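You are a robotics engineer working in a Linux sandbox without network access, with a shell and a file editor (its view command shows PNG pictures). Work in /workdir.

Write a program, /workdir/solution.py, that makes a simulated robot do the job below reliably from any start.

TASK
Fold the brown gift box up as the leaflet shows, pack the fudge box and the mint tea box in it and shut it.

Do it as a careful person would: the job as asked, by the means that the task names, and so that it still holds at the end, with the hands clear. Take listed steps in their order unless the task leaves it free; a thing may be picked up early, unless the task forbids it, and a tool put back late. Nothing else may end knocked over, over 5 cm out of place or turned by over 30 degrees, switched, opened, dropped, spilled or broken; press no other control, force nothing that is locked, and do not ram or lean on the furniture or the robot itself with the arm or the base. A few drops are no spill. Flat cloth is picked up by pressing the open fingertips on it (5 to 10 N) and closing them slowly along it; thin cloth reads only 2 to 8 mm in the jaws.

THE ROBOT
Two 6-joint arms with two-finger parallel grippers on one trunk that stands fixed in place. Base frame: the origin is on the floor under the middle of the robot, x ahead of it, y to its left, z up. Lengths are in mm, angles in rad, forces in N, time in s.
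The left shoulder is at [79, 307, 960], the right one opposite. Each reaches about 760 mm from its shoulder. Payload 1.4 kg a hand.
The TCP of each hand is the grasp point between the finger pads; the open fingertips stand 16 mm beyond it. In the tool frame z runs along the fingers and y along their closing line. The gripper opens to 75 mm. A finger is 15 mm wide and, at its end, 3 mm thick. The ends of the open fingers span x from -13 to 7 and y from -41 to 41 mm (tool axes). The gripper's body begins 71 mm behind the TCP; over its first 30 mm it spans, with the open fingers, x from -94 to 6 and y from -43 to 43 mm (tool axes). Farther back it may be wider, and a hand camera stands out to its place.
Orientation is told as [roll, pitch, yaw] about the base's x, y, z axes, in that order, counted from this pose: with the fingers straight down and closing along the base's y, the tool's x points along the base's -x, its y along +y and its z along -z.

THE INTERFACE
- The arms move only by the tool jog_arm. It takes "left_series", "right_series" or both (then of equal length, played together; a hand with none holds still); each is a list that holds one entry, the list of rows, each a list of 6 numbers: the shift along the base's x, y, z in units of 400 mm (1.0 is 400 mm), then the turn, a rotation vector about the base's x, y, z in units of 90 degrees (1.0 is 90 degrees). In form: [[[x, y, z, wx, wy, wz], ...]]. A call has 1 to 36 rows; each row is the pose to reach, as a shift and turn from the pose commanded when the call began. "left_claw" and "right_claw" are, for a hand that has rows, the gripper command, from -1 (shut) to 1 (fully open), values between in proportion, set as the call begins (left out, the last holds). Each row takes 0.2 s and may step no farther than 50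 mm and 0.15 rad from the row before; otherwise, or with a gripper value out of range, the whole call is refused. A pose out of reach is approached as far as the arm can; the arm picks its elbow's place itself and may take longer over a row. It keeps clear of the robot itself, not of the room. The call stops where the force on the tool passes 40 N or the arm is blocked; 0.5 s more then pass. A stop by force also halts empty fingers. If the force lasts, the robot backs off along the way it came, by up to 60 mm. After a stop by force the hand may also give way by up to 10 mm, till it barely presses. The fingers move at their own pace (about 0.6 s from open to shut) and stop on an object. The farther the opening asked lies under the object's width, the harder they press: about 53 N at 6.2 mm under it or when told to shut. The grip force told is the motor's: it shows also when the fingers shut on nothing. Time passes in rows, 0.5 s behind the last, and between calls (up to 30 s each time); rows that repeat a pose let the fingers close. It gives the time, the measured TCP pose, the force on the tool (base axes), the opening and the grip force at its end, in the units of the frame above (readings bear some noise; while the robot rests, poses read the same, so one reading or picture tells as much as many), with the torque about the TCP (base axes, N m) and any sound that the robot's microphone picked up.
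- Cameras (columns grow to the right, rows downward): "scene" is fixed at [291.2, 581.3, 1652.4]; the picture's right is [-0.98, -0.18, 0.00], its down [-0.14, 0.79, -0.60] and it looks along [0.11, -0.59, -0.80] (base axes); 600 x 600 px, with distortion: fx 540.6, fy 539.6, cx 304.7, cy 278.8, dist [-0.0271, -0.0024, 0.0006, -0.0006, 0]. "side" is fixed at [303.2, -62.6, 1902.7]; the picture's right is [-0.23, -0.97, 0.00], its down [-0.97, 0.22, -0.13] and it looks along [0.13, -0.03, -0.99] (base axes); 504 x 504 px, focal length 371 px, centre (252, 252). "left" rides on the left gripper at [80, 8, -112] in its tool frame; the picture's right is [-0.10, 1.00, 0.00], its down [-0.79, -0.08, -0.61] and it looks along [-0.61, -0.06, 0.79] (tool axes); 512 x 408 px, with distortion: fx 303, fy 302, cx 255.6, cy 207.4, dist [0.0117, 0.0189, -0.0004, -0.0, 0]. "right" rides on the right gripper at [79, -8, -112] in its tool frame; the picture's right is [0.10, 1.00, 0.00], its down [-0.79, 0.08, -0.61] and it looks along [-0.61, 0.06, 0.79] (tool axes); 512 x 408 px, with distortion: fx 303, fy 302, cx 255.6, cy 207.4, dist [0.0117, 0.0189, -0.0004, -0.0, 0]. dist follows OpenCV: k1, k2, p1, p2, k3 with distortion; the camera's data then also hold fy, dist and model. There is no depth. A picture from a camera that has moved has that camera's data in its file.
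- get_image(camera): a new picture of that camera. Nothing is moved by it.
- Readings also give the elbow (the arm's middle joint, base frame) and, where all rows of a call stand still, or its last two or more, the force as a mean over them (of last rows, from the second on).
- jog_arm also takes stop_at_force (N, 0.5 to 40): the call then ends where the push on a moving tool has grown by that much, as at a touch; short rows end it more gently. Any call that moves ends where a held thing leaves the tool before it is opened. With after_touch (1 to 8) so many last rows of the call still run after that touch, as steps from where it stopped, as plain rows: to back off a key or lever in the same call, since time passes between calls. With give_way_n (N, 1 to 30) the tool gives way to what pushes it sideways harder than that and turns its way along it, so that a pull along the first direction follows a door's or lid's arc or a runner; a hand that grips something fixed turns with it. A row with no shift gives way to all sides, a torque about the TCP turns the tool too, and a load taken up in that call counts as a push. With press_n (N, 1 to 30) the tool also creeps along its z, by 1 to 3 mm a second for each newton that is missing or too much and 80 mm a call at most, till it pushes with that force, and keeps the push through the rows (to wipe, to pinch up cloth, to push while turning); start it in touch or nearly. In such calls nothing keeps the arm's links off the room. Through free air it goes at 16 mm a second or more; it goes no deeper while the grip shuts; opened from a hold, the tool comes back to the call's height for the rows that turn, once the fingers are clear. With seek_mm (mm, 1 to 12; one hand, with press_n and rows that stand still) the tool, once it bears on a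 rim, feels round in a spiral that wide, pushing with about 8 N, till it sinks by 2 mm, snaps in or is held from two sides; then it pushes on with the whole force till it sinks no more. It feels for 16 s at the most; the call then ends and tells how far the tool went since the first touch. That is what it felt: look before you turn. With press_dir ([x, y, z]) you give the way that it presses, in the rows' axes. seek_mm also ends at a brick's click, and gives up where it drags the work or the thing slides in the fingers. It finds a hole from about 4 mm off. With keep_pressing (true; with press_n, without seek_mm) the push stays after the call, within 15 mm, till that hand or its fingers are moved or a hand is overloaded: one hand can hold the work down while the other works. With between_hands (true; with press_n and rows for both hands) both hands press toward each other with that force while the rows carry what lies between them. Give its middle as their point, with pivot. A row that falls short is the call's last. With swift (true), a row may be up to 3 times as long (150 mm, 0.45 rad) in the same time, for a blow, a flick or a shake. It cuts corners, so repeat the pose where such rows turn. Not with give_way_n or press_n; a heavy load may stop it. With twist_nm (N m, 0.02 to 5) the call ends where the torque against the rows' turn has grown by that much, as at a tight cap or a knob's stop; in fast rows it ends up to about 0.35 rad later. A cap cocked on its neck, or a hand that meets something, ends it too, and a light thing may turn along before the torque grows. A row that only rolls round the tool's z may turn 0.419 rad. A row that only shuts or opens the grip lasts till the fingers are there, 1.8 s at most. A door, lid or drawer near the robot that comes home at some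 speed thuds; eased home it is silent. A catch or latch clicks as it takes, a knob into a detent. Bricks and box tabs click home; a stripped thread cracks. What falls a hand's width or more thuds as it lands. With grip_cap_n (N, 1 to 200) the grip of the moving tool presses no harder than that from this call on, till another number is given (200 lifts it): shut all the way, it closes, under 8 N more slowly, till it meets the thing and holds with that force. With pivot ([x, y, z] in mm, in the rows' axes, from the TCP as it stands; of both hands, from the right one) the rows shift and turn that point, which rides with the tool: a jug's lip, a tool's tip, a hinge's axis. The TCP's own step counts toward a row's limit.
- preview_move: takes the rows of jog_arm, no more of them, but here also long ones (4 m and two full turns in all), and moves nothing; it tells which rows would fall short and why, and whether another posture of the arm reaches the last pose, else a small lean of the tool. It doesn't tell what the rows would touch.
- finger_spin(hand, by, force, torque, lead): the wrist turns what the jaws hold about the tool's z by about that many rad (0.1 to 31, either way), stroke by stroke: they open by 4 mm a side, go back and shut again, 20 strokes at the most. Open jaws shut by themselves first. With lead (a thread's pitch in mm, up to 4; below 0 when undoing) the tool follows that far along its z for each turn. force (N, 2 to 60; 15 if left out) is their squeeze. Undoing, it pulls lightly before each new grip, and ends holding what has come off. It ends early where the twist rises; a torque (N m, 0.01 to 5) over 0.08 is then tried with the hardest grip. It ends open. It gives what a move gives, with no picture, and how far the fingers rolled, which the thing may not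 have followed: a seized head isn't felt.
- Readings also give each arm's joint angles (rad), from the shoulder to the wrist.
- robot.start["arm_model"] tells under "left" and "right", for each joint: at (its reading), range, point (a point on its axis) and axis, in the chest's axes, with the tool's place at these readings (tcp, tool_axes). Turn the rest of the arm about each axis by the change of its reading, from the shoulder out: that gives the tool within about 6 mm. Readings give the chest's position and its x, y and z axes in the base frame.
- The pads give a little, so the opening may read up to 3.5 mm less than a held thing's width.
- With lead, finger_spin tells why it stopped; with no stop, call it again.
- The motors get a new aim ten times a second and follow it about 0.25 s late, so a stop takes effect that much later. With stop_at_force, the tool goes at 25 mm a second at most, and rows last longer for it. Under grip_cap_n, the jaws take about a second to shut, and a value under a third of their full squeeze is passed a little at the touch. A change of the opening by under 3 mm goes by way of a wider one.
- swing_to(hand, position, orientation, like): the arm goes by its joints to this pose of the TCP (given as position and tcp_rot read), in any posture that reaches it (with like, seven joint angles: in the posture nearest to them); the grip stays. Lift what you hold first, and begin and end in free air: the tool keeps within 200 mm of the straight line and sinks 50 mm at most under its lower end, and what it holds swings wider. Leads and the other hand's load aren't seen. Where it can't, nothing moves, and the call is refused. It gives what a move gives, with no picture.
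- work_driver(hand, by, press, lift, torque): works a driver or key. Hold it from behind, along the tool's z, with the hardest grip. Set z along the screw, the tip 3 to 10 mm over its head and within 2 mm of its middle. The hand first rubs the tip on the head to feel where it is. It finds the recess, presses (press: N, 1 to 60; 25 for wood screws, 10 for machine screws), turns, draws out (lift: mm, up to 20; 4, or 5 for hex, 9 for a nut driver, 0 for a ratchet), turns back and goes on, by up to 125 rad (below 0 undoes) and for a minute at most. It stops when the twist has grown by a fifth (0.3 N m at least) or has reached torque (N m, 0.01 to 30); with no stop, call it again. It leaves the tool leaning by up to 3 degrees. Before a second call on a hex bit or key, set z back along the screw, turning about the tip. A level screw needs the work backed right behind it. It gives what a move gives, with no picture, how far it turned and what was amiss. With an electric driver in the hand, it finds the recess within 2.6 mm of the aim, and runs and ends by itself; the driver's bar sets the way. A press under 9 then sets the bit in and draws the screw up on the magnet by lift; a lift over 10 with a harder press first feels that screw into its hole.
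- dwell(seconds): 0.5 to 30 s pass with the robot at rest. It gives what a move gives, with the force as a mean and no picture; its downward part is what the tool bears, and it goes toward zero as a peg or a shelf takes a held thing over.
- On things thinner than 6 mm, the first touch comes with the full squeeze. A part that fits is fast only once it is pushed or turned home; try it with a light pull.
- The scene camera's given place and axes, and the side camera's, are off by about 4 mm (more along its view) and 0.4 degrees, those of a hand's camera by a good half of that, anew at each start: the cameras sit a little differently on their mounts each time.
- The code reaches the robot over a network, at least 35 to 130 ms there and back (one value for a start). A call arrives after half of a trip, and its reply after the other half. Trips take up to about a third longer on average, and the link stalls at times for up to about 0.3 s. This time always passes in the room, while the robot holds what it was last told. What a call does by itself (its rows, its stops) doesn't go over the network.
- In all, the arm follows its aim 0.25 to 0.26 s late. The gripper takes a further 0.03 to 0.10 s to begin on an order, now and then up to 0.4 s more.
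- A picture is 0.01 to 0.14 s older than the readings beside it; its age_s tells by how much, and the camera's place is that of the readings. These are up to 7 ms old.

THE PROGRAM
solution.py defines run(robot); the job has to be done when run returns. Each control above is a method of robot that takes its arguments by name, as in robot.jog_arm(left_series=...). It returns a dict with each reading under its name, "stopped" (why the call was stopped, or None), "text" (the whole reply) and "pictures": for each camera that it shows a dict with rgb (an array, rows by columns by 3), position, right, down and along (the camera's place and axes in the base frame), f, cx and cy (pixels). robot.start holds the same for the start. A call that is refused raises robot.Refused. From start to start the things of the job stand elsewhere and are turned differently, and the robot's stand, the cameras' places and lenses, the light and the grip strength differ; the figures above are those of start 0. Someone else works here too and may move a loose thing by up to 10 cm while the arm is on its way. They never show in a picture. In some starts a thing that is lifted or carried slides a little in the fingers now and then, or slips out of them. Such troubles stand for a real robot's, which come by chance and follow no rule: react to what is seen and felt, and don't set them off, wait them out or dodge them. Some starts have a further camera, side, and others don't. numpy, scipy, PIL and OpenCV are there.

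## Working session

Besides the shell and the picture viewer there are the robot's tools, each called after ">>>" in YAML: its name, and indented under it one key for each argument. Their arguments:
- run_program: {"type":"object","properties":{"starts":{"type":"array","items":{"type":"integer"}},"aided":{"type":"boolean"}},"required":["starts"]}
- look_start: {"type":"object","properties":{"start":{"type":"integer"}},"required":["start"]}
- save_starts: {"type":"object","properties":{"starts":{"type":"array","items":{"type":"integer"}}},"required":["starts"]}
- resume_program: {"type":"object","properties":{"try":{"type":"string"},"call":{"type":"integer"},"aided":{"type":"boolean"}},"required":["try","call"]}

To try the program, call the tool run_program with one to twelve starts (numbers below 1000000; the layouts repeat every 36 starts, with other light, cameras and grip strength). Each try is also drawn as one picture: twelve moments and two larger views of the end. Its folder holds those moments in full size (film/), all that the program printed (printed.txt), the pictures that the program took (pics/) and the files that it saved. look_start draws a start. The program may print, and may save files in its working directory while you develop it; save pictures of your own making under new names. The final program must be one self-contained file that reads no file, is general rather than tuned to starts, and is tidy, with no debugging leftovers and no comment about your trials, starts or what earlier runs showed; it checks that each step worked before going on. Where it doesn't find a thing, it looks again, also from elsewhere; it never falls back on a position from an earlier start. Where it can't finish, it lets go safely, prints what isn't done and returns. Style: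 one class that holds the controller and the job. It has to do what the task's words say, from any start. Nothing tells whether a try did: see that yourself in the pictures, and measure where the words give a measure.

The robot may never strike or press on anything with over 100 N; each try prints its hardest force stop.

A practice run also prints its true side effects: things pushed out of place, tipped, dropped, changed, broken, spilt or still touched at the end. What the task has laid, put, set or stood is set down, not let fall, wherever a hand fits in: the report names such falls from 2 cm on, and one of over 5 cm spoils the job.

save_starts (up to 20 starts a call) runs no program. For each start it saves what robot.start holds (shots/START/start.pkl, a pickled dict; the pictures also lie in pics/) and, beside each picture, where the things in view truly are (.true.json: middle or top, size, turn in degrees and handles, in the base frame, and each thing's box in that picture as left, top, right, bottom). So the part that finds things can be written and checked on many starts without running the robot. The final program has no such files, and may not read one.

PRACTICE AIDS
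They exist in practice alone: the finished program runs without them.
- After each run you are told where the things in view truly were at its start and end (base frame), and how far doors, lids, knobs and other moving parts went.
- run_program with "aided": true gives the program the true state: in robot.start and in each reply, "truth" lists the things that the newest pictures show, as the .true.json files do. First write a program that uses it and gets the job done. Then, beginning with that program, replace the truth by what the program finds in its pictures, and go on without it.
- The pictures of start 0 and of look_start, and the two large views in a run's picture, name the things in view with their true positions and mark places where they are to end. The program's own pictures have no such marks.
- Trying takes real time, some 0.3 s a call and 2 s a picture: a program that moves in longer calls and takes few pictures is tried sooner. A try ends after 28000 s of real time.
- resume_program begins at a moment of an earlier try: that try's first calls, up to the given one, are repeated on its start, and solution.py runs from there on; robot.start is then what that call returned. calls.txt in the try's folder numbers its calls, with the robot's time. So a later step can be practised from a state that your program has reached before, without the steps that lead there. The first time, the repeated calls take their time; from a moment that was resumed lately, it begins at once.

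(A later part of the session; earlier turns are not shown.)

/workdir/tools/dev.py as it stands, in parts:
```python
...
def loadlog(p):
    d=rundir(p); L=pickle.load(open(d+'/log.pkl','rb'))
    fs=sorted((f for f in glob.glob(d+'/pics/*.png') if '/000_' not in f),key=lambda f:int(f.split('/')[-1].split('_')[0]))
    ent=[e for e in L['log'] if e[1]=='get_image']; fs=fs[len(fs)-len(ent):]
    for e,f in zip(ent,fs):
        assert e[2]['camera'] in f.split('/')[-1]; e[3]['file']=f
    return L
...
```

```bash
cd /workdir; cat src/c_eye.py
```

```text
    # ------------------------------------------------------------------ the cameras

    def look(self, name):
        """A new picture with its camera's true place, and what its colours say about each pixel."""
        picture = self.robot.get_image(camera=name)['pictures'][name]
        axes = Rotation.from_matrix(np.c_[picture['right'], picture['down'], picture['along']]).as_matrix()
        view = SimpleNamespace(
            name=name, position=np.array(picture['position']), axes=axes, centre=vec(picture['cx'], picture['cy']),
            focal=vec(picture['f'], picture.get('fy', picture['f'])), lens=picture.get('dist', np.zeros(5)))
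        if name in HANDS:
            view.joints = self.joints(name)
            tip, axes = self.chain(name, self.motors(name))[:2]
            view.tip, view.tool, _ = self.true_pose(name)
            view.position = view.tip + view.tool @ (axes.T @ (view.position - tip) + self.arms[name].camera_shift)
            view.axes = view.tool @ axes.T @ view.axes
        else:
            view.tip = view.position
            view = self.shifted(view, self.fixed[name])
        red, green, blue = np.log(cv2.GaussianBlur(picture['rgb'].astype(np.float32), (0, 0), 0.7) + 4).transpose(2, 0, 1)
        warm, light, tint = red - blue, (red + green + blue) / 3, green - red
        view.clear = self.clear_of_arms(view, light.shape)
        if name not in self.tones:
            seen = view.clear & self.draw(view, [self.rectangle(300, 750, -450, 450)], light.shape)
            seen &= light > np.percentile(light[seen], 35) if seen.any() else False
            grey = seen & (warm < np.percentile(warm[seen], 15) + 0.15) if seen.any() else view.clear
            self.tones[name] = [np.median(layer[grey]) for layer in (warm, light, tint)]
        warm, view.light, view.tint = (layer - tone for layer, tone in zip((warm, light, tint), self.tones[name]))
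        view.warm = warm + 0.55 * np.clip(view.light, -0.9, 0)
        lit = view.clear & (view.light > -1.15)
        view.card = np.clip((view.warm - 0.22) / 0.14, -1, 1) * lit
        return view

    @staticmethod
    def shifted(view, change):
        """The view after its hand, or a fixed camera, has shifted and turned a little."""
        view, spin = copy(view), expm(change[3:])
        view.position = view.tip + change[:3] + spin @ (view.position - view.tip)
        view.axes = spin @ view.axes
        return view

    @staticmethod
    def project(view, points):
        """Pixels of points, and their depths."""
        seen = (points - view.position) @ view.axes
        depth = seen[..., 2]
        flat = seen[..., :2] / np.maximum(depth, 5)[..., None]
        square = np.minimum((flat ** 2).sum(-1, keepdims=True), 1.5)
        flat = flat * (1 + square * (view.lens[0] + square * view.lens[1]))
        return flat * view.focal + view.centre, depth

    @staticmethod
    def rectangle(x0, x1, y0, y1):
        return np.array([(x0, y0, TABLE), (x1, y0, TABLE), (x1, y1, TABLE), (x0, y1, TABLE)], float)

    def draw(self, view, polygons, shape=None):
        """The pixels that these polygons cover."""
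        mask = np.zeros(view.card.shape if shape is None else shape, np.uint8)
        for polygon in polygons:
            if np.linalg.norm(polygon[2] - polygon[0]) > 400:
                polygon = np.linspace(polygon, np.roll(polygon, -1, 0), 20, False, axis=1).reshape(-1, 3)
            pixels, depth = self.project(view, polygon)
            if (depth > 10).sum() > 2:
                cv2.fillPoly(mask, [np.round(pixels[depth > 10] * 8).astype(np.int32)], 1, shift=3)
        return mask > 0

    def clear_of_arms(self, view, shape):
        """The pixels that the robot's trunk, arms and fingers leave free."""
        mask = np.zeros(shape, np.uint8)

        def cover(solid):
            pixels, depth = self.project(view, solid)
            if (depth > 10).sum() > 2:
                cv2.fillConvexPoly(mask, cv2.convexHull(pixels[depth > 10].astype(np.int32)), 1)

        cover(np.array([(x, y, z) for x in (-120, 25, 152) for y in range(-450, 451, 60) for z in TRUNK]))
        for hand in HANDS:
            tip, axes, _ = self.true_pose(hand)
            _, _, axis, point = self.chain(hand, self.joints(hand))
            solids = [np.r_[FINGER * (1, 0, 1), FINGER][[0, 1, 2, k, 6, 7, 8, 9, k + 7, 13]] * (1, s, 1)
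                      + (0, s * self.gap(hand) / 2, 0) for s in (1, -1) for k in (2, 3, 4, 5)]
            solids.append(np.array([(x, y, z) for x in (-94, 6) for y in (-46, 46) for z in (-85, -115)]))
            for solid in solids:
                cover(tip + solid @ axes.T)
            if hand == view.name:
                continue
            wrist, camera = tip + axes @ vec(-44, 0, -125), tip + axes @ vec(80, 0, -128)
            elbow = point[2] + 55 * unit(np.cross(point[3] - point[2], axis[2]) * np.sign(axis[2] @ np.cross(
                point[2] - point[1], point[3] - point[2])))
            for start, end, radius in ((point[0], point[1], 60), (point[1], point[2], 48), (point[2], elbow, 52),
                                       (elbow, point[3], 42), (point[3], wrist, 42), (wrist, camera, 12),
                                       (camera, camera, 26), (point[4], point[4] + 40 * SIDE[hand] * axis[4], 42)):
                for pixel, depth in zip(*self.project(view, np.linspace(start, end, 10))):
                    if depth > radius:
                        cv2.circle(mask, tuple(map(int, pixel)), int(view.focal[0] * radius / depth), 1, -1)
        return cv2.dilate(mask, np.ones((11, 11) if view.name in HANDS else (5, 5))) == 0

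    def from_above(self, view, layer, height=0.0):
        """A picture's layer as a map of the plane at this height over the table."""
        pixels, depth = self.project(view, np.dstack([MAP_X, MAP_Y, np.full_like(MAP_X, TABLE + height)]))
        pixels = np.where(depth[..., None] > 20, pixels, -9).astype(np.float32)
        return cv2.remap(layer.astype(np.float32), pixels[..., 0], pixels[..., 1], cv2.INTER_LINEAR)

    @staticmethod
    def search(evidence, outlines, margin, yaws):
        """The x, y and yaw at which a shape, with a margin of something else round it, fits a map best."""
        half = int(max(np.abs(outline).max() for outline in outlines) * 1.1 / CELL) + margin + 2
        best = -np.inf, None
        for yaw in yaws:
            inside = np.zeros((2 * half + 1,) * 2, np.uint8)
            for outline in outlines:
                cells = (outline[:, :2] @ turn('z', yaw)[:2, :2].T)[:, ::-1] / CELL + half
                cv2.fillPoly(inside, [np.round(cells * 8).astype(np.int32)], 1, shift=3)
            around = cv2.dilate(inside, np.ones((2 * margin + 1,) * 2)) - inside
            kernel = (inside / inside.sum() - around / max(around.sum(), 1)).astype(np.float32) / 2
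            score = cv2.filter2D(evidence.astype(np.float32), -1, kernel, borderType=cv2.BORDER_CONSTANT)
            cell = np.unravel_index(score.argmax(), score.shape)
            if score[cell] > best[0]:
                best = score[cell], vec(MAP_X[cell], MAP_Y[cell], yaw)
        return best

    @staticmethod
    def climb(score, x, steps, rounds=4):
        """Pattern search for the best score, with steps that halve."""
        best = score(x)
        for steps in (np.diag(steps) / 2 ** k for k in range(rounds)):
            for _ in range(12):
                before = best
                for step in np.r_[steps, -steps]:
                    value = score(x + step)
                    if value > best:
                        best, x = value, x + step
                if best == before:
                    break
        return x

    def find_edges(self, view, polygons, reach):
        """Points along the polygons' outline, and how far off the edge of card lies from each."""
        corners = np.vstack(polygons)
        offsets = np.cumsum([0] + [len(polygon) for polygon in polygons])
        following = np.concatenate([np.roll(np.arange(a, b), -1) for a, b in zip(offsets, offsets[1:])])
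        counts = (np.linalg.norm(corners[following] - corners, axis=1) // 6).astype(int)
        first = np.repeat(np.arange(len(corners)), counts)
        share = np.concatenate([(np.arange(n) + 0.5) / n for n in counts if n])[:, None]
        blend = np.zeros((len(first), len(corners)))
        np.put_along_axis(blend, np.c_[first, following[first]], np.c_[1 - share, share], 1)
        pixels, depth = self.project(view, blend @ corners)
        along = self.project(view, blend @ corners + 0.01 * (corners[following] - corners)[first])[0] - pixels
        normal = along[:, ::-1] * (1, -1) / (np.linalg.norm(along, axis=1, keepdims=True) + 1e-9)

        def sample(layer, distances, outside=0.0):
            spots = pixels[:, None] + normal[:, None] * np.asarray(distances)[:, None]
            return map_coordinates(layer.astype(np.float32), [spots[..., 1], spots[..., 0]], order=1, cval=outside)

        covered = self.draw(view, polygons)
        normal *= np.sign(sample(covered, [-2.5]) - sample(covered, [2.5]))
        keep = (depth > 40) & (sample(covered, [2.5, 5]).max(1) < 0.1) & (sample(view.clear, [-4, 0, 4]).min(1) > 0.9)
        blend, pixels, normal = blend[keep], pixels[keep], normal[keep]
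        distances = np.arange(-reach - 3, reach + 3.1, 0.5)
        card, warm, light, clear = (sample(layer, distances) for layer in (view.card, view.warm, view.light, view.clear))
        inner, outer = slice(4, -8), slice(8, -4)
        score = (np.minimum(warm[:, inner], 0.5) - np.maximum(warm[:, outer], 0)) * 3
        score += np.clip(light[:, inner] - light[:, outer], 0, 0.6) * 1.5
        score *= (card[:, :-12] > 0.2) & (card[:, 12:] < 0.1) & (clear[:, :-12] > 0.9) & (clear[:, 12:] > 0.9)
        distances = distances[6:-6]
        peak = score.max(1, keepdims=True, initial=0)
        weight = np.clip(score - 0.6 * peak, 0, None) * (np.abs(distances - distances[score.argmax(1)][:, None]) < 2)
        offset = (weight * distances).sum(1) / (weight.sum(1) + 1e-9)
        return blend, normal, (pixels * normal).sum(1) + offset, peak[:, 0] > 0.35

    def match(self, scene, x, spread, reaches, slack=None):
        """Fits x so that each outline in scene(x), a list of (view, polygons), lies on the edges seen.

        Gives x, what the pictures tell about it (inverse covariance) and the share of the outline found.
        """
        count = len(x)
        slack = [1e-3] * len(scene(x)) if slack is None else slack
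        prior = np.diag(np.r_[spread, np.repeat(slack, 2)] ** -2.0)
        start, change = x, np.zeros(len(prior))
        for reach in reaches:
            edges = [self.find_edges(view, polygons, reach) for view, polygons in scene(x)]
            found = np.concatenate([edge[3] for edge in edges])

            def misses(x):
                return np.concatenate([(self.project(view, blend @ np.vstack(polygons))[0] * normal).sum(1) - target
                                       for (view, polygons), (blend, normal, target, _) in zip(scene(x), edges)])

            miss = misses(x)
            slope = np.zeros((len(miss), len(prior)))
            slope[:, :count] = np.array([(misses(x + step) - miss) / step.sum() for step in np.diag(spread) / 100]).T
            rows = np.cumsum([0] + [len(edge[3]) for edge in edges])
            for i, edge in enumerate(edges):
                slope[rows[i]:rows[i + 1], count + 2 * i:count + 2 * i + 2] = edge[1]
            miss = miss - slope[:, :count] @ change[:count]
            for i in range(6):
                weight = 0.3 * found / (1 + ((miss + slope @ change) / max(reach / (2 + i), 0.7)) ** 2)
                told = slope.T @ (slope * weight[:, None])
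                change = -np.linalg.solve(told + prior, slope.T @ (weight * miss))
            x = start + change[:count]
        hits = found & (np.abs(miss + slope @ change) < 1.5)
        return x, told[:count, :count], hits.sum() / (len(hits) + 15)

    # ------------------------------------------------------------------ the things on the table

    def panels(self, box=None, angles=None, level=1.5):
        """The outlines of the box's panels in the base frame; level is the depth within the card."""
        x, y, yaw = self.box if box is None else box
        angles = {**self.angles, **(angles or {})}
        frames, outlines = {None: (turn('z', yaw), vec(x, y, TABLE + 1.5))}, []
        for name, (parent, point, axis, outline) in PANELS.items():
            rotation, shift = frames[parent]
            fold, point = expm(vec(*axis, 0) * np.radians(angles[name])), vec(*point, 0)
            frames[name] = rotation, shift = rotation @ fold, shift + rotation @ (point - fold @ point)
            outlines.append(np.c_[outline, np.full(len(outline), level - 1.5)] @ rotation.T + shift)
        return outlines

    def find_blank(self, views):
        """Finds the flat blank and gives how sure that is."""
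        weights = [0.4 if view.name in HANDS else 1.0 for view in views]
        maps = [weight * self.from_above(view, view.card * (view.warm < 0.66)) for weight, view in zip(weights, views)]
        evidence = sum(maps) / np.maximum(sum(np.abs(layer) for layer in maps), 0.4)
        flat = [np.array(panel[3], float) for panel in PANELS.values()]
        score, box = self.search(evidence, flat, 4, np.arange(-180, 180, 5))
        self.box, _, _ = self.match(lambda box: [(view, self.panels(box, level=3)) for view in views], box,
                                    vec(20, 20, 5), (8, 5, 3, 3), [30 if view.name in HANDS else 3 for view in views])
        return score

    def align_fixed(self, views):
        """Sets each fixed camera so that it sees the flat blank where it is taken to be."""
        flat = self.panels(level=3)
        for view in views:
            change, _, support = self.match(lambda x: [(self.shifted(view, x), flat)], np.zeros(6),
                                            vec(5, 5, 5, 0.008, 0.008, 0.008), (8, 5, 3, 3))
            if support > 0.3:
                self.fixed[view.name] = self.fixed[view.name] + change

    def learn_errors(self, view, sightings):
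        """Learns from a hand's picture of the flat blank how its readings are off. Gives whether it fitted."""
        arm, flat = self.arms[view.name], self.panels(level=3)
        _, _, jacobian, effect = self.error_model(view.name, view.joints)
        play = jacobian @ jacobian.T * np.radians(0.2) ** 2 + np.diag(vec(0.5, 0.5, 0.5, 0.002, 0.002, 0.002) ** 2)
        doubt = effect @ arm.doubt @ effect.T + play
        spread, change = np.sqrt(np.diag(doubt)), np.zeros(6)
        if spread[3:].max() > 0.015:
            def overlap(x):
                inside = self.draw(self.shifted(view, x), flat)
                return 2 * view.card[inside].sum() - view.card[cv2.dilate(np.uint8(inside), np.ones((21, 21))) > 0].sum()

            change = self.climb(overlap, change, spread, 3)
        change, told, support = self.match(lambda x: [(self.shifted(view, x), flat)], change, 2 * spread, (14, 8, 5, 3, 3))
        if support < 0.6:
            return False
        sightings.append((effect, effect @ arm.errors + change, np.linalg.solve(np.eye(6) + told @ play, told)))
        trust = np.ones(len(sightings))
        for _ in range(8):
            arm.doubt = np.linalg.inv(np.diag(HIDDEN ** -2.0) + sum(
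                share * effect.T @ weight @ effect for share, (effect, _, weight) in zip(trust, sightings)))
            arm.errors = arm.doubt @ sum(
                share * effect.T @ weight @ seen for share, (effect, seen, weight) in zip(trust, sightings))
            trust = [1 / (1 + (seen - effect @ arm.errors) @ weight @ (seen - effect @ arm.errors) / 15)
                     for effect, seen, weight in sightings]
        return trust[-1] > 0.3

    def learn_fingertips(self, hand, views):
        """Finds where the camera sits against the open fingertips, from their corners in its pictures."""
        view, arm = views[-1], self.arms[hand]
        light = np.percentile([other.light for other in views], 70, axis=0).astype(np.float32)
        corners = np.array([(APEX[0], s * (self.gap(hand) / 2 + APEX[1]), 0) for s in (1, -1)]) @ view.tool.T + view.tip
        seen = []
        for x, y in self.project(view, corners)[0].astype(int):
            window = cv2.resize(np.exp(light[y - 22:y + 22, x - 22:x + 22]), None, fx=4, fy=4, interpolation=cv2.INTER_CUBIC)
            dark = window < (np.median(window[:30]) + np.percentile(window[-30:], 10)) / 2
            labels = cv2.connectedComponents(np.uint8(dark))[1]
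            rows, columns = np.nonzero(labels == np.bincount(labels[-1], labels[-1] > 0).argmax())
            top = rows < rows.min() + 8
            seen.append(vec(columns[top].mean(), rows[top].mean()) / 4 + (x - 22.375, y - 22.375))

        def miss(shift):
            return (self.project(view, corners - view.tool @ shift)[0] - seen).ravel()

        slope = np.array([miss(step) - miss(np.zeros(3)) for step in np.eye(3)]).T
        shift = -np.linalg.solve(slope.T @ slope + 0.1 * np.eye(3), slope.T @ miss(np.zeros(3)))
        if np.abs(shift).max() < 7 and np.abs(miss(shift)).max() < 2.5:
            arm.camera_shift = arm.camera_shift + shift
            arm.errors[15:18] -= shift

    def map_room(self, views):
        """Finds the table's edges, and the left front corner and the turn of the leaflet that stands on it."""
        seen = [self.from_above(view, view.clear) > 0.99 for view in views]
        grey = sum(self.from_above(view, (view.card < -0.3) * 2.0 - 1) * mask for view, mask in zip(views, seen))
        grey = np.clip(grey / np.maximum(sum(seen), 1), -0.6, 0.6) - 0.05
        grey[self.footprint(self.panels(), 10)] = 0.5

        def best_run(profile):
            total = np.r_[0, np.cumsum(profile)]
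            return np.unravel_index(np.triu(total[None] - total[:, None]).argmax(), (len(total),) * 2)

        front, back = best_run(grey[:, np.abs(MAP_Y[0]) < 350].sum(1))
        right, left = best_run(grey[front:front + int(350 / CELL)].sum(0))
        self.table = MAP_X[front, 0], MAP_X[back - 1, 0], MAP_Y[0, right], MAP_Y[0, left - 1]

        rises, counts = np.zeros_like(MAP_X), np.zeros_like(MAP_X)
        for view in views:
            paper = self.from_above(view, view.light + 0.5 * view.warm)
            usable = self.from_above(view, view.clear & (view.card < 0.7)) > 0.99
            usable = usable[:-3] & usable[3:]
            rises[1:-2] += (np.clip(paper[3:] - paper[:-3], 0, 0.35) - 0.12) * usable
            counts[1:-2] += usable
        rises = np.where(MAP_X > self.table[0] + 250, rises / (counts + 0.5), -0.1)
        rises[self.footprint(self.panels(), 0)] = -0.1
        strip = np.array([(-4, LEAFLET[0] / 2), (4, LEAFLET[0] / 2), (4, -LEAFLET[0] / 2), (-4, -LEAFLET[0] / 2)])
        _, (x, y, yaw) = self.search(rises, [strip], 0, np.arange(-35, 35, 1.5))
        self.leaflet = vec(x - sin(yaw) * LEAFLET[0] / 2, y + cos(yaw) * LEAFLET[0] / 2, yaw)

    @staticmethod
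    def footprint(polygons, margin):
        """The map's cells under these polygons or within the margin of them."""
        mask = np.zeros(MAP_X.shape, np.uint8)
        for polygon in polygons:
            cells = (polygon[:, 1::-1] - (MAP_Y[0, 0], MAP_X[0, 0])) / CELL
            cv2.fillPoly(mask, [np.round(cells * 8).astype(np.int32)], 1, shift=3)
        return cv2.distanceTransform(1 - mask, cv2.DIST_L2, 3) * CELL <= margin

    def leaflet_faces(self):
        """The leaflet's foot and its leaning board."""
        width, depth, height = LEAFLET
        foot = np.array([(0, 0, 0), (depth, 0, 0), (depth, -width, 0), (0, -width, 0)])
        board = np.array([(0, 0, 0), (0.53 * height, 0, height), (0.53 * height, -width, height), (0, -width, 0)])
        return [face @ turn('z', self.leaflet[2]).T + (*self.leaflet[:2], TABLE) for face in (foot, board)]

    def look_at_table(self, names=None):
        """Pictures in which only what has the bare table behind it counts."""
        views = [self.look(name) for name in names or (*HANDS, *self.fixed)]
        for view in views:
            size = np.ones((13, 13) if view.name in HANDS else (5, 5))
            bare = self.draw(view, [self.rectangle(*self.table)]) & ~self.draw(view, self.leaflet_faces())
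            view.clear &= cv2.erode(np.uint8(bare), size) > 0
            view.card = view.card * view.clear * (view.tint > -0.45)
        return views

    def measure(self, *hinges, by=None, views=None):
        """Measures where the box stands, as one hand sees it if that is named, and the angles of these hinges.

        Gives the share of the box's outline that was found.
        """
        views = views or self.look_at_table()

        def outlines(x):
            return self.panels(x[:3], dict(zip(hinges, x[3:])))

        def overlap(x):
            polygons = outlines(x)
            return sum(view.card[self.draw(view, polygons)].sum() / (3 if view.name in HANDS else 1) for view in views)

        x = np.r_[self.box, [self.angles[name] for name in hinges]]
        x = self.climb(overlap, x, np.r_[16, 16, 4, [16] * len(hinges)], 3)
        x, _, support = self.match(lambda x: [(view, polygons) for polygons in [outlines(x)] for view in views], x,
                                   np.r_[5, 5, 2, [6] * len(hinges)], (5, 3, 3),
                                   [0.5 if view.name == by else 3.0 if view.name in HANDS else 0.7 for view in views])
        self.box = x[:3]
        self.angles.update(zip(hinges, x[3:]))
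        return support
```

```bash
cd /workdir; cat tools/chk.py tools/show.py tools/dev.py
```

```text
"""offline clearance checks and drawings"""
from dev import *
from scipy.spatial import cKDTree, ConvexHull
vec,tool,turn,cos,sin,unit=S.vec,S.tool,S.turn,S.cos,S.sin,S.unit
def hullpts(P,d=4):
    H=ConvexHull(P,qhull_options='QJ'); out=[]
    for t in H.simplices:
        a,b,c=P[t]; n=int(max(np.linalg.norm(b-a),np.linalg.norm(c-a),np.linalg.norm(c-b))/d)+1
        i,j=np.meshgrid(np.arange(n+1),np.arange(n+1)); m=i+j<=n
        out.append(a+np.outer(i[m]/n,b-a)+np.outer(j[m]/n,c-a))
    return np.unique(np.round(np.vstack(out)/2)*2,axis=0)
F=S.FINGER
FS=[np.r_[F*(1,0,1),F][[0,1,2,k,6,7,8,9,k+7,13]] for k in (2,)]+[np.array([(x,y*t,z) for x,t,z in ((7,12,-40),(-42,12,-40),(-66,17,-57),(-94,22,-66),(-94,22,-87),(7,22,-87)) for y in (0,1)],float)]
FS[0]=np.array([(x,y*t,z) for x,t,z in ((7,3,0),(-8,3,0),(-42,12,-40),(7,12,-40)) for y in (0,1)],float)
FP=np.vstack([hullpts(f) for f in FS]); BODY=np.array([(x,y,z) for x in (-94,6) for y in (-43,43) for z in (-87,-112)],float); BP=hullpts(BODY,6)
def parts(g,hand,q,gap):
    tip,axes,_=g.true_pose(hand,q); _,_,axis,point=g.chain(hand,q); W=lambda P:tip+P@axes.T
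    out={}
    for s,n in ((1,'f+'),(-1,'f-')):
        P=FP*(1,s,1)+(0,s*gap/2,0); far=P[:,2]<-14
        out[n]=(W(P[far]),0); out['tip'+n[1]]=(W(P[~far]),0)
    out['body']=(W(BP),0)
    wrist,cam=W(vec(-44,0,-125)),W(vec(80,0,-128))
    elbow=point[2]+55*unit(np.cross(point[3]-point[2],axis[2])*np.sign(axis[2]@np.cross(point[2]-point[1],point[3]-point[2])))
    for n,a,b,r in (('upper',point[1],point[2],42),('fore',elbow,point[3],36),('j4',point[3],point[4],36),('wrist',point[4],W(vec(-44,0,-140)),33),('stalk',wrist,cam,5),('cam',cam,cam,16),('j5',point[4]-40*axis[4],point[4]+42*axis[4],35)):
        out[n]=(np.linspace(a,b,12),r)
    return out
def polypts(P,d=3):
    n=np.cross(P[1]-P[0],P[2]-P[0]); e1=unit(P[1]-P[0]); e2=unit(np.cross(n,e1)); Q=np.c_[(P-P[0])@e1,(P-P[0])@e2].astype(np.float32)
    G=np.array([(x,y) for x in np.arange(Q[:,0].min(),Q[:,0].max(),d) for y in np.arange(Q[:,1].min(),Q[:,1].max(),d) if cv2.pointPolygonTest(Q,(float(x),float(y)),False)>=0]).reshape(-1,2)
    return np.vstack([P[0]+np.outer(G[:,0],e1)+np.outer(G[:,1],e2),np.linspace(P,np.roll(P,-1,0),40).reshape(-1,3)])
def sh(n): return ''.join(w[0].upper() if w in S.HANDS else w[:2] for w in n.split())
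LOC={}
def panelpts(g,angles):
    out={}
    for (n,pn),P in zip(S.PANELS.items(),g.panels(angles=angles)):
        O=np.c_[np.array(pn[3],float),np.zeros(len(P))]
        if n not in LOC: LOC[n]=polypts(O)
        A=np.linalg.lstsq(np.c_[O[:,:2],np.ones(len(O))],P,rcond=None)[0]
        out[n]=np.c_[LOC[n][:,:2],np.ones(len(LOC[n]))]@A
    return out
def trunk(X): return np.linalg.norm(np.clip(np.c_[X[:,0]-150,np.abs(X[:,2]-825)-15,np.abs(X[:,1])-450],0,None),axis=1).min()
FRAMES=[]
def check(g,tag,poses,angles=None,lim=6,qs=None,draw=True):
    """poses: hand -> (pose, gap)"""
    msg=[];P={};Q={}
    for h,(pose,gap) in poses.items():
        q=qs[h] if qs else g.posture(h,*pose[:2])
        if q is None: msg.append(f'{h} UNREACHABLE'); continue
        L=g.arms[h].limits; m=np.degrees(np.minimum(q-L[:,0],L[:,1]-q)); msg.append(f'{h[0]} j{m.argmin()+1}:{m.min():.0f}')
        P[h]=parts(g,h,q,gap); Q[h]=(q,gap)
    pp={n:cKDTree(x) for n,x in panelpts(g,angles).items()}
    for h,ps in P.items():
        for n,(X,r) in ps.items():
            z=X[:,2].min()-r-740
            if z<lim and not (n[:3]=='tip' and z>-2.5): msg.append(f'{h[0]}.{n}/table {z:.0f}')
            for pn,T in pp.items():
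                d=T.query(X,distance_upper_bound=r+lim+2)[0].min()-r-1.5
                if d<lim: msg.append(f'{h[0]}.{n}/{sh(pn)} {d:.0f}')
            d=trunk(X)-r
            if d<30 and n not in('upper',): msg.append(f'{h[0]}.{n}/trunk {d:.0f}')
    if len(P)==2:
        best=min((cKDTree(X).query(Y)[0].min()-r-s,n,m) for n,(X,r) in P['left'].items() for m,(Y,s) in P['right'].items())
        if best[0]<50: msg.append(f'ARMS {best[1]}/{best[2]} {best[0]:.0f}')
    print(tag,'|',', '.join(msg))
    if draw: FRAMES.append((tag,g.box.copy(),g.panels(angles=angles),P))
def render(frames=None,views=((-60,25),),w=400,cols=4,span=620,path='/workdir/v/a.png'):
    ims=[]
    for tag,box,polys,P in frames or FRAMES:
        for az,el in views:
            d=turn('z',box[2]+az)@vec(cos(el),0,-sin(el)); r=unit(np.cross(d,(0,0,1))); up=np.cross(r,d); c=vec(box[0],box[1],830); k=w/span
            pr=lambda X:np.c_[(X-c)@r*k+w/2,w*.4-(X-c)@up*k]
            im=np.full((int(w*.75),w,3),235,np.uint8); items=[]
            for p in polys: items.append(((p.mean(0)-c)@d+(300 if p[:,2].max()<745 else 0),'p',p,None))
            for h,ps in P.items():
                for n,(X,rad) in ps.items():
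                    if n in('upper',): continue
                    items.append(((X.mean(0)-c)@d,'s',X,(rad,(160,90,60) if h=='left' else (60,60,170))))
            for _,t,X,e in sorted(items,key=lambda x:-x[0]):
                ov=im.copy()
                if t=='p': q=pr(X).astype(np.int32); cv2.fillPoly(ov,[q],(120,170,210)); col=(40,70,110)
                else:
                    q=pr(X); col=e[1]
                    if e[0]: q=(q[:,None]+e[0]*k*np.c_[np.cos(np.arange(0,6.3,.4)),np.sin(np.arange(0,6.3,.4))]).reshape(-1,2)
                    q=cv2.convexHull(q.astype(np.int32)); cv2.fillPoly(ov,[q],tuple(x+60 for x in col))
                im=cv2.addWeighted(im,.35,ov,.65,0); cv2.polylines(im,[q],True,col,1,cv2.LINE_AA)
            cv2.putText(im,tag,(4,14),0,.45,(0,0,0)); ims.append(im)
    sheet(ims,cols,path=path)

def watch(g,verbose=True,panels=True):
    """checks every call of a dry run: joint margins, trunk, other arm (aimed and commanded poses), panels"""
    play=g.play; gaps={h:g.gap(h) for h in S.HANDS}; g.calls=0; g.warn=[]
    def cmd(h,q,push): return q+push@g.true_pose(h,q)[2][:3]/S.STIFFNESS
    def thin(ps): return {n:(X if r else X[::4],r) for n,(X,r) in ps.items()}
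    def p2(paths,gp=None,**o):
        gaps.update(gp or {}); n=len(next(iter(paths.values()))); worst={}; hit={}
        pp={k:cKDTree(x) for k,x in panelpts(g,None).items()} if panels else {}
        def note(k,d,w):
            if d<worst.get(k,(1e9,))[0]: worst[k]=(d,w)
        for i in sorted({*range(0,n,2),n-1}):
            st={h:paths[h][i] if h in paths else (g.arms[h].aim,g.arms[h].push) for h in S.HANDS}
            for kind in ('aim','cmd'):
                if kind=='cmd' and not any(np.any(p) for _,p in st.values()): continue
                Q={h:q if kind=='aim' else cmd(h,q,p) for h,(q,p) in st.items()}; P={h:thin(parts(g,h,Q[h],gaps[h])) for h in Q}
                for h in paths:
                    L=g.arms[h].limits; m=np.degrees(np.minimum(Q[h]-L[:,0],L[:,1]-Q[h])); note('joint',m.min(),f'{h[0]}{m.argmin()+1}')
                    for nm,(X,r) in P[h].items():
                        if nm!='upper': note('trunk',trunk(X)-r,f'{h[0]}.{nm}/{kind}')
                        if kind=='aim':
                            if nm[:3]!='tip': note('table',X[:,2].min()-r-740,f'{h[0]}.{nm}')
                            for pn,T in pp.items():
                                d=T.query(X,distance_upper_bound=r+8)[0].min()-r-1.5
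                                if d<3 and nm[:3]!='tip': hit[f'{h[0]}.{nm}/{sh(pn)}']=1
                A={h:(np.vstack([X for X,r in P[h].values()]),np.concatenate([[r]*len(X) for X,r in P[h].values()]),sum([[k]*len(X) for k,(X,r) in P[h].items()],[])) for h in P}
                from scipy.spatial.distance import cdist
                D=cdist(A['left'][0],A['right'][0])-A['left'][1][:,None]-A['right'][1]; a,b=np.unravel_index(D.argmin(),D.shape); note('arms',D[a,b],f"{A['left'][2][a]}/{A['right'][2][b]}/{kind}")
        play(paths,gp,**o); g.calls+=1
        lim=dict(joint=8,trunk=32,table=4,arms=30); msg=[f'{k} {d:.0f} {w}' for k,(d,w) in worst.items() if d<lim[k]]+list(hit)
        if msg:
            fr=sys._getframe(1); names=[]
            while fr and len(names)<3:
                if fr.f_code.co_name not in('move','swing','<module>'): names.append(fr.f_code.co_name)
                fr=fr.f_back
            g.warn.append(msg)
            if verbose: print(f'call {g.calls}','<'.join(names[:2]),':',', '.join(msg))
    g.play=p2; g.measure=lambda *a,**k:1.0
    def frame(tag,angles=None): FRAMES.append((tag,g.box.copy(),g.panels(angles=angles),{h:parts(g,h,g.arms[h].aim,gaps[h]) for h in S.HANDS}))
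    g.frame=frame; return g
def drawparts(g,v,im,hands=S.HANDS,k=1):
    for h in hands:
        for n,(X,r) in parts(g,h,g.joints(h),g.gap(h)).items():
            q,d=g.project(v,X)
            if d.min()<30: continue
            if r: q=(q[:,None]+(r*v.focal[0]/d)[:,None,None]*np.c_[np.cos(np.arange(0,6.3,.3)),np.sin(np.arange(0,6.3,.3))]).reshape(-1,2)
            cv2.polylines(im,[cv2.convexHull((q*k).astype(np.int32))],True,(0,255,255),1,cv2.LINE_AA)
    return im

from scipy.spatial.distance import cdist
def cloud(g,h,pose,gap,cmd=False,q=None):
    q=g.posture(h,*pose[:2]) if q is None else q
    if q is None: return None
    if cmd: q=q+pose[2]@g.true_pose(h,q)[2][:3]/S.STIFFNESS
    L=g.arms[h].limits; ps={n:(X if r else X[::6],r) for n,(X,r) in parts(g,h,q,gap).items() if n!='upper'}
    return types.SimpleNamespace(q=q,X=np.vstack([X for X,r in ps.values()]),r=np.concatenate([[r]*len(X) for X,r in ps.values()]),n=np.array(sum([[k]*len(X) for k,(X,r) in ps.items()],[])),margin=np.degrees(np.minimum(q-L[:,0],L[:,1]-q)).min())
def apart(a,b): return (cdist(a.X,b.X)-a.r[:,None]-b.r).min()
def ctrunk(a): return (np.linalg.norm(np.clip(np.c_[a.X[:,0]-150,np.abs(a.X[:,2]-825)-15,np.abs(a.X[:,1])-450],0,None),axis=1)-a.r).min()
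def ctable(a): m=~np.char.startswith(a.n,'tip'); return (a.X[m,2]-a.r[m]).min()-740
def cpanel(a,T,skiptip=False):
    m=~np.char.startswith(a.n,'tip') if skiptip else slice(None); return (T.query(a.X[m])[0]-a.r[m]).min()-1.5
"""show.py RUN regex cols width [zoom] : logged pictures with the model drawn on"""
import sys,re; sys.path.insert(0,'/workdir/tools')
from chk import *
run=sys.argv[1]
if run=='last': run=sorted(glob.glob('/workdir/runs/*'))[-1].split('/')[-1]
L=loadlog(run); ims=[]; zoom=float(sys.argv[5]) if len(sys.argv)>5 else 1; ov=len(sys.argv)<7
E=[e for e in L['log'] if e[1]=='get_image']
for i,e in enumerate(E):
    if not re.search(sys.argv[2],f"{e[0]}_{e[2]['camera']}"): continue
    g,v=viewof(e); im=v.rgb[...,::-1].copy(); im=(255*(im/255.)**.8).astype(np.uint8); k=2
    im=cv2.resize(im,None,fx=k,fy=k,interpolation=cv2.INTER_CUBIC)
    nxt=next((x for x in E[i+1:] if x[0]>e[0] and not all(y[1]=='get_image' for y in L['log'] if e[0]<=y[0]<=x[0])),None)
    if ov:
        for P in g.panels(level=3):
            q,d=g.project(v,P)
            if d.min()>10: cv2.polylines(im,[np.round((q*k+(k-1)/2)*8).astype(np.int32)],True,(255,255,0),1,cv2.LINE_AA,3)
    H,W=im.shape[:2]
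    c=(g.project(v,v.tip if v.name in S.HANDS else vec(g.box[0],g.box[1],780))[0]*k); w=W/zoom; h=w*.8
    x0=int(np.clip(c[0]-w/2,0,W-w)); y0=int(np.clip(c[1]-h/2,0,max(H-h,0))); im=im[y0:y0+int(h),x0:x0+int(w)]
    if v.name in S.HANDS: im=im[::-1,::-1]
    im=cv2.resize(im,(800,640)); cv2.putText(im,f'{e[0]} {v.name}',(6,30),0,1,(255,255,0),2); ims.append(im)
sheet(ims,int(sys.argv[3]),int(sys.argv[4])); print(run,len(ims))
"""offline helpers: load the class from src, fake robots"""
import sys,glob,pickle,types,numpy as np,cv2
sys.path.insert(0,'/workdir/tools')
from common import truth,boxpose,start
np.set_printoptions(suppress=True,precision=1,linewidth=200)
def source(): return ''.join(open(f).read() for f in sorted(glob.glob('/workdir/src/[a-y]_*.py')))
S=types.ModuleType('sol'); exec(compile(source(),'sol','exec'),S.__dict__)
class Still:
    def __init__(s,st): s.start=st
    def get_image(s,camera): return {'pictures':{camera:s.start['pictures'][camera]}}
def sheet(ims,cols,w=None,path='/workdir/v/a.png'):
    w=w or ims[0].shape[1]; h=int(w*ims[0].shape[0]/ims[0].shape[1])
    ims=[cv2.resize(i if i.ndim==3 else cv2.cvtColor(i,cv2.COLOR_GRAY2BGR),(w,h),interpolation=cv2.INTER_AREA) for i in ims]
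    while len(ims)%cols: ims.append(ims[0]*0)
    cv2.imwrite(path,np.vstack([np.hstack(ims[i:i+cols]) for i in range(0,len(ims),cols)]))
def cardim(v,rgb):
    im=rgb[...,::-1].astype(float)*.6; im[...,2]+=np.clip(v.card,0,1)*90; im[...,0]+=np.clip(-v.card,0,1)*90; im[~v.clear]+=(0,60,0)
    return im.clip(0,255).astype(np.uint8)
class Dry:
    """a robot that goes exactly where the program aims"""
    def __init__(s,st): s.start=st; s.job=None; s.rows=0
    def jog_arm(s,**kw):
        g=s.job; r=dict(g.reading); r['stopped']=None; r['text']=''; s.rows+=len(kw['left_series'][0])+2.5
        for h in S.HANDS:
            q=np.zeros(7); q[S.JOINTS]=g.arms[h].aim+g.arms[h].lag; r[h+'_joint angles']=q
            if h+'_claw' in kw: r[h+'_finger_gap']=(kw[h+'_claw']+1)*37.5
        return r
def dry(s=0):
    r=Dry(start(s)); g=S.GiftBoxPacker(r); r.job=g; return g
def rundir(p): return sorted(glob.glob(f'/workdir/runs/{p}*'))[0]
def loadlog(p):
    d=rundir(p); L=pickle.load(open(d+'/log.pkl','rb'))
    fs=sorted((f for f in glob.glob(d+'/pics/*.png') if '/000_' not in f),key=lambda f:int(f.split('/')[-1].split('_')[0]))
    ent=[e for e in L['log'] if e[1]=='get_image']; fs=fs[len(fs)-len(ent):]
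    for e,f in zip(ent,fs):
        assert e[2]['camera'] in f.split('/')[-1]; e[3]['file']=f
    return L
def withrgb(e):
    rep=dict(e[3]); n=e[2]['camera']; rep['pictures']={n:dict(rep['pictures'][n],rgb=cv2.imread(rep['file'])[...,::-1].copy())}; return rep
class Replay:
    def __init__(s,p):
        s.L=loadlog(p); s.i=0; s.start=start(int(rundir(p).split('start')[-1].split('_')[0])); s.rgb={}
    def __getattr__(s,name):
        def call(**kw):
            e=s.L['log'][s.i]; s.i+=1; assert e[1]==name,(e[1],name)
            if name!='get_image': return e[3]
            rep=withrgb(e); s.rgb[kw['camera']]=rep['pictures'][kw['camera']]['rgb']; return rep
        return call
def revive(state,rep=None):
    g=S.GiftBoxPacker.__new__(S.GiftBoxPacker); g.__dict__.update(pickle.loads(state))
    if rep: g.robot=types.SimpleNamespace(get_image=lambda camera:rep)
    return g
def viewof(e):
    rep=withrgb(e); g=revive(e[4],rep); v=g.look(e[2]['camera']); v.rgb=rep['pictures'][v.name]['rgb']; v.n=e[0]; return g,v
def overlay(g,v,polys,im=None,col=(255,255,0)):
    im=v.rgb[...,::-1].copy() if im is None else im
    for P in polys:
        q,d=g.project(v,P)
        if d.min()>10: cv2.polylines(im,[np.round(q*8).astype(np.int32)],True,col,1,cv2.LINE_AA,3)
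    return im
```

View /workdir/start0/pics/000_scene.png

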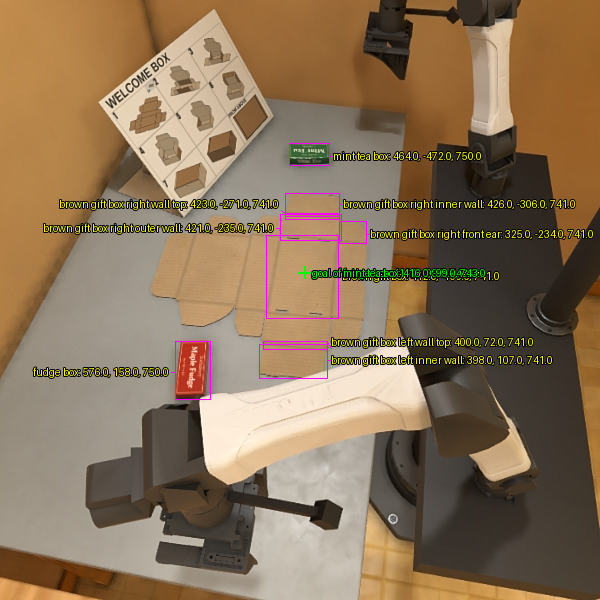

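```bash
cd /workdir; cat runs/020*/printed.txt | tail -12; cat > /tmp/a.py <<'E'
import sys; sys.path.insert(0,'/workdir/tools')
from dev import *
L=loadlog('020')
for e in L['log'][-5:]:
    r=e[3]; print(e[0],e[1],{k:(np.array(v).round(3)[...,-1,:].tolist() if 'series' in k else np.round(v,3).tolist() if k in('position','orientation') else v) for k,v in e[2].items() if k!='like'})
    print('   ',r['left_position'],r['left_tcp_rot'],r['right_position'],r['right_tcp_rot'],r['time_s'])
print(L['log'][-2][3]['text'][:900])
E
python3 /tmp/a.py; ls shots/14 shots/14/pics
```

```text
#67 EST 0.84 [318.   15.2  18.9] d[ 0.5  1.8 -0.6]  |  box[320, 14, 742]19/0
#68 down L[ 90 121   4] e[-1  0  2] a0 F[-3  0 12] g74.8 |  box[320, 14, 742]19/0
#70 shut L[ 93 121   3] e[1 0 2] a0 F[ 0  1 13] g67.4 |  box[320, 14, 742]19/0
8.3
#72 up L[ 92 120  11] e[ 4 -1  1] a1 F[ 3 -1 12] g66.8 | bawa=12 Lbaea=12 box[320, 14, 741]19/0
#81 EST 0.84 [315.2  16.4  19. ] d[-2.8  1.3  0.1]  |  box[320, 14, 742]19/0
#82 down L[ 90 124   6] e[-1  3  5] a1 F[-1  1 10] g74.6 |  box[320, 14, 742]19/0
#84 shut L[ 99 122   4] e[8 1 3] a2 F[0 1 7] g47.7 |  box[318, 11, 742]19/0
0.9
#86 up L[ 88 120   5] e[-1 -1 -5] a1 F[ 2 -1  4] g5.1 |  box[319, 12, 742]19/0
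#92 renewed L[ 93 120  39] e[ 2 -1  3] a0 F[1 0 0] g74.7 R[-36 302 242] e[0 0 0] a0 F[0 1 0] g74.5 |  box[311, 4, 741]21/0
#93 after L[ 97 119  50] e[ 6 -2 -1] a2 F[-2  1  0] g74.7 R[-36 302 242] e[1 0 0] a0 F[-1  0 -1] g74.5 |  box[311, 4, 741]21/0
89 jog_arm {'grip_cap_n': 200, 'left_claw': 1.0, 'left_series': [[0.003, -0.003, 0.01, -0.001, -0.013, 0.002]], 'right_series': [[0.0, 0.0, 0.0, 0.0, 0.0, 0.0]]}
    [382.0, 165.1, 762.5] [0.086, 0.025, -1.269] [382.7, -283.0, 996.1] [-0.045, 0.009, 1.563] 99.8
90 jog_arm {'left_series': [[0.03, -0.012, 0.138, 0.002, -0.035, 0.003]], 'right_series': [[0.0, 0.0, 0.0, 0.0, 0.0, 0.0]]}
    [363.2, 160.7, 790.6] [0.042, 0.035, -1.26] [382.7, -283.0, 996.2] [-0.045, 0.009, 1.563] 101.0
91 swing_to {'hand': 'left', 'position': [363.2, 160.7, 790.6], 'orientation': [0.042, 0.035, -1.26]}
    [363.9, 160.6, 794.2] [0.042, 0.035, -1.259] [382.7, -283.1, 996.3] [-0.045, 0.009, 1.563] 101.8
92 swing_to {'hand': 'right', 'position': [382.7, -283.1, 996.3], 'orientation': [-0.045, 0.009, 1.563]}
    [364.9, 159.9, 793.9] [0.045, 0.032, -1.258] [382.7, -282.6, 996.1] [-0.045, 0.009, 1.563] 102.6
93 jog_arm {'left_series': [[0.006, 0.009, 0.032, -0.029, 0.097, -0.002]], 'right_series': [[0.0, 0.0, 0.0, 0.0, 0.0, 0.0]]}
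    [371.1, 162.2, 805.7] [-0.07, 0.028, -1.261] [382.7, -282.6, 996.1] [-0.045, 0.009, 1.563] 103.6
time_s: 102.6
left_position: [364.9, 159.9, 793.9]
left_tcp_rot: [0.045, 0.032, -1.258]
left_ft_force: [0.6, 0.1, 0.2]
left_moment: [0.04, 0.02, 0.01]
left_finger_gap: 74.7
left_gripper_force: 0.0
left_joint angles: [0.543, 0.569, 0.0, 1.88, 0.688, 1.625, -0.716]
left_elbow: [200.0, 216.2, 1182.3]
right_position: [382.7, -282.6, 996.1]
right_tcp_rot: [-0.045, 0.009, 1.563]
right_ft_force: [-0.1, -0.9, 0.4]
right_moment: [0.01, -0.02, -0.01]
right_finger_gap: 74.5
right_gripper_force: 0.0
right_joint angles: [0.195, 0.178, 0.0, 1.569, 1.353, 1.588, -1.368]
right_elbow: [126.4, -287.7, 1219.7]
chest position: [-0.1, 0.2, 960.0]
chest axes: [[1.0, 0.0, 0.0], [0.0, 1.0, 0.0], [0.0, 0.0, 1.0]]
head pan, tilt: [-0.065, 1.213]
shots/14:
pics
start.pkl

shots/14/pics:
000_left.json
000_left.png
000_left.true.json
000_right.json
000_right.png
000_right.true.json
000_scene.json
000_scene.png
000_scene.true.json
000_side.json
000_side.png
000_side.true.json
```

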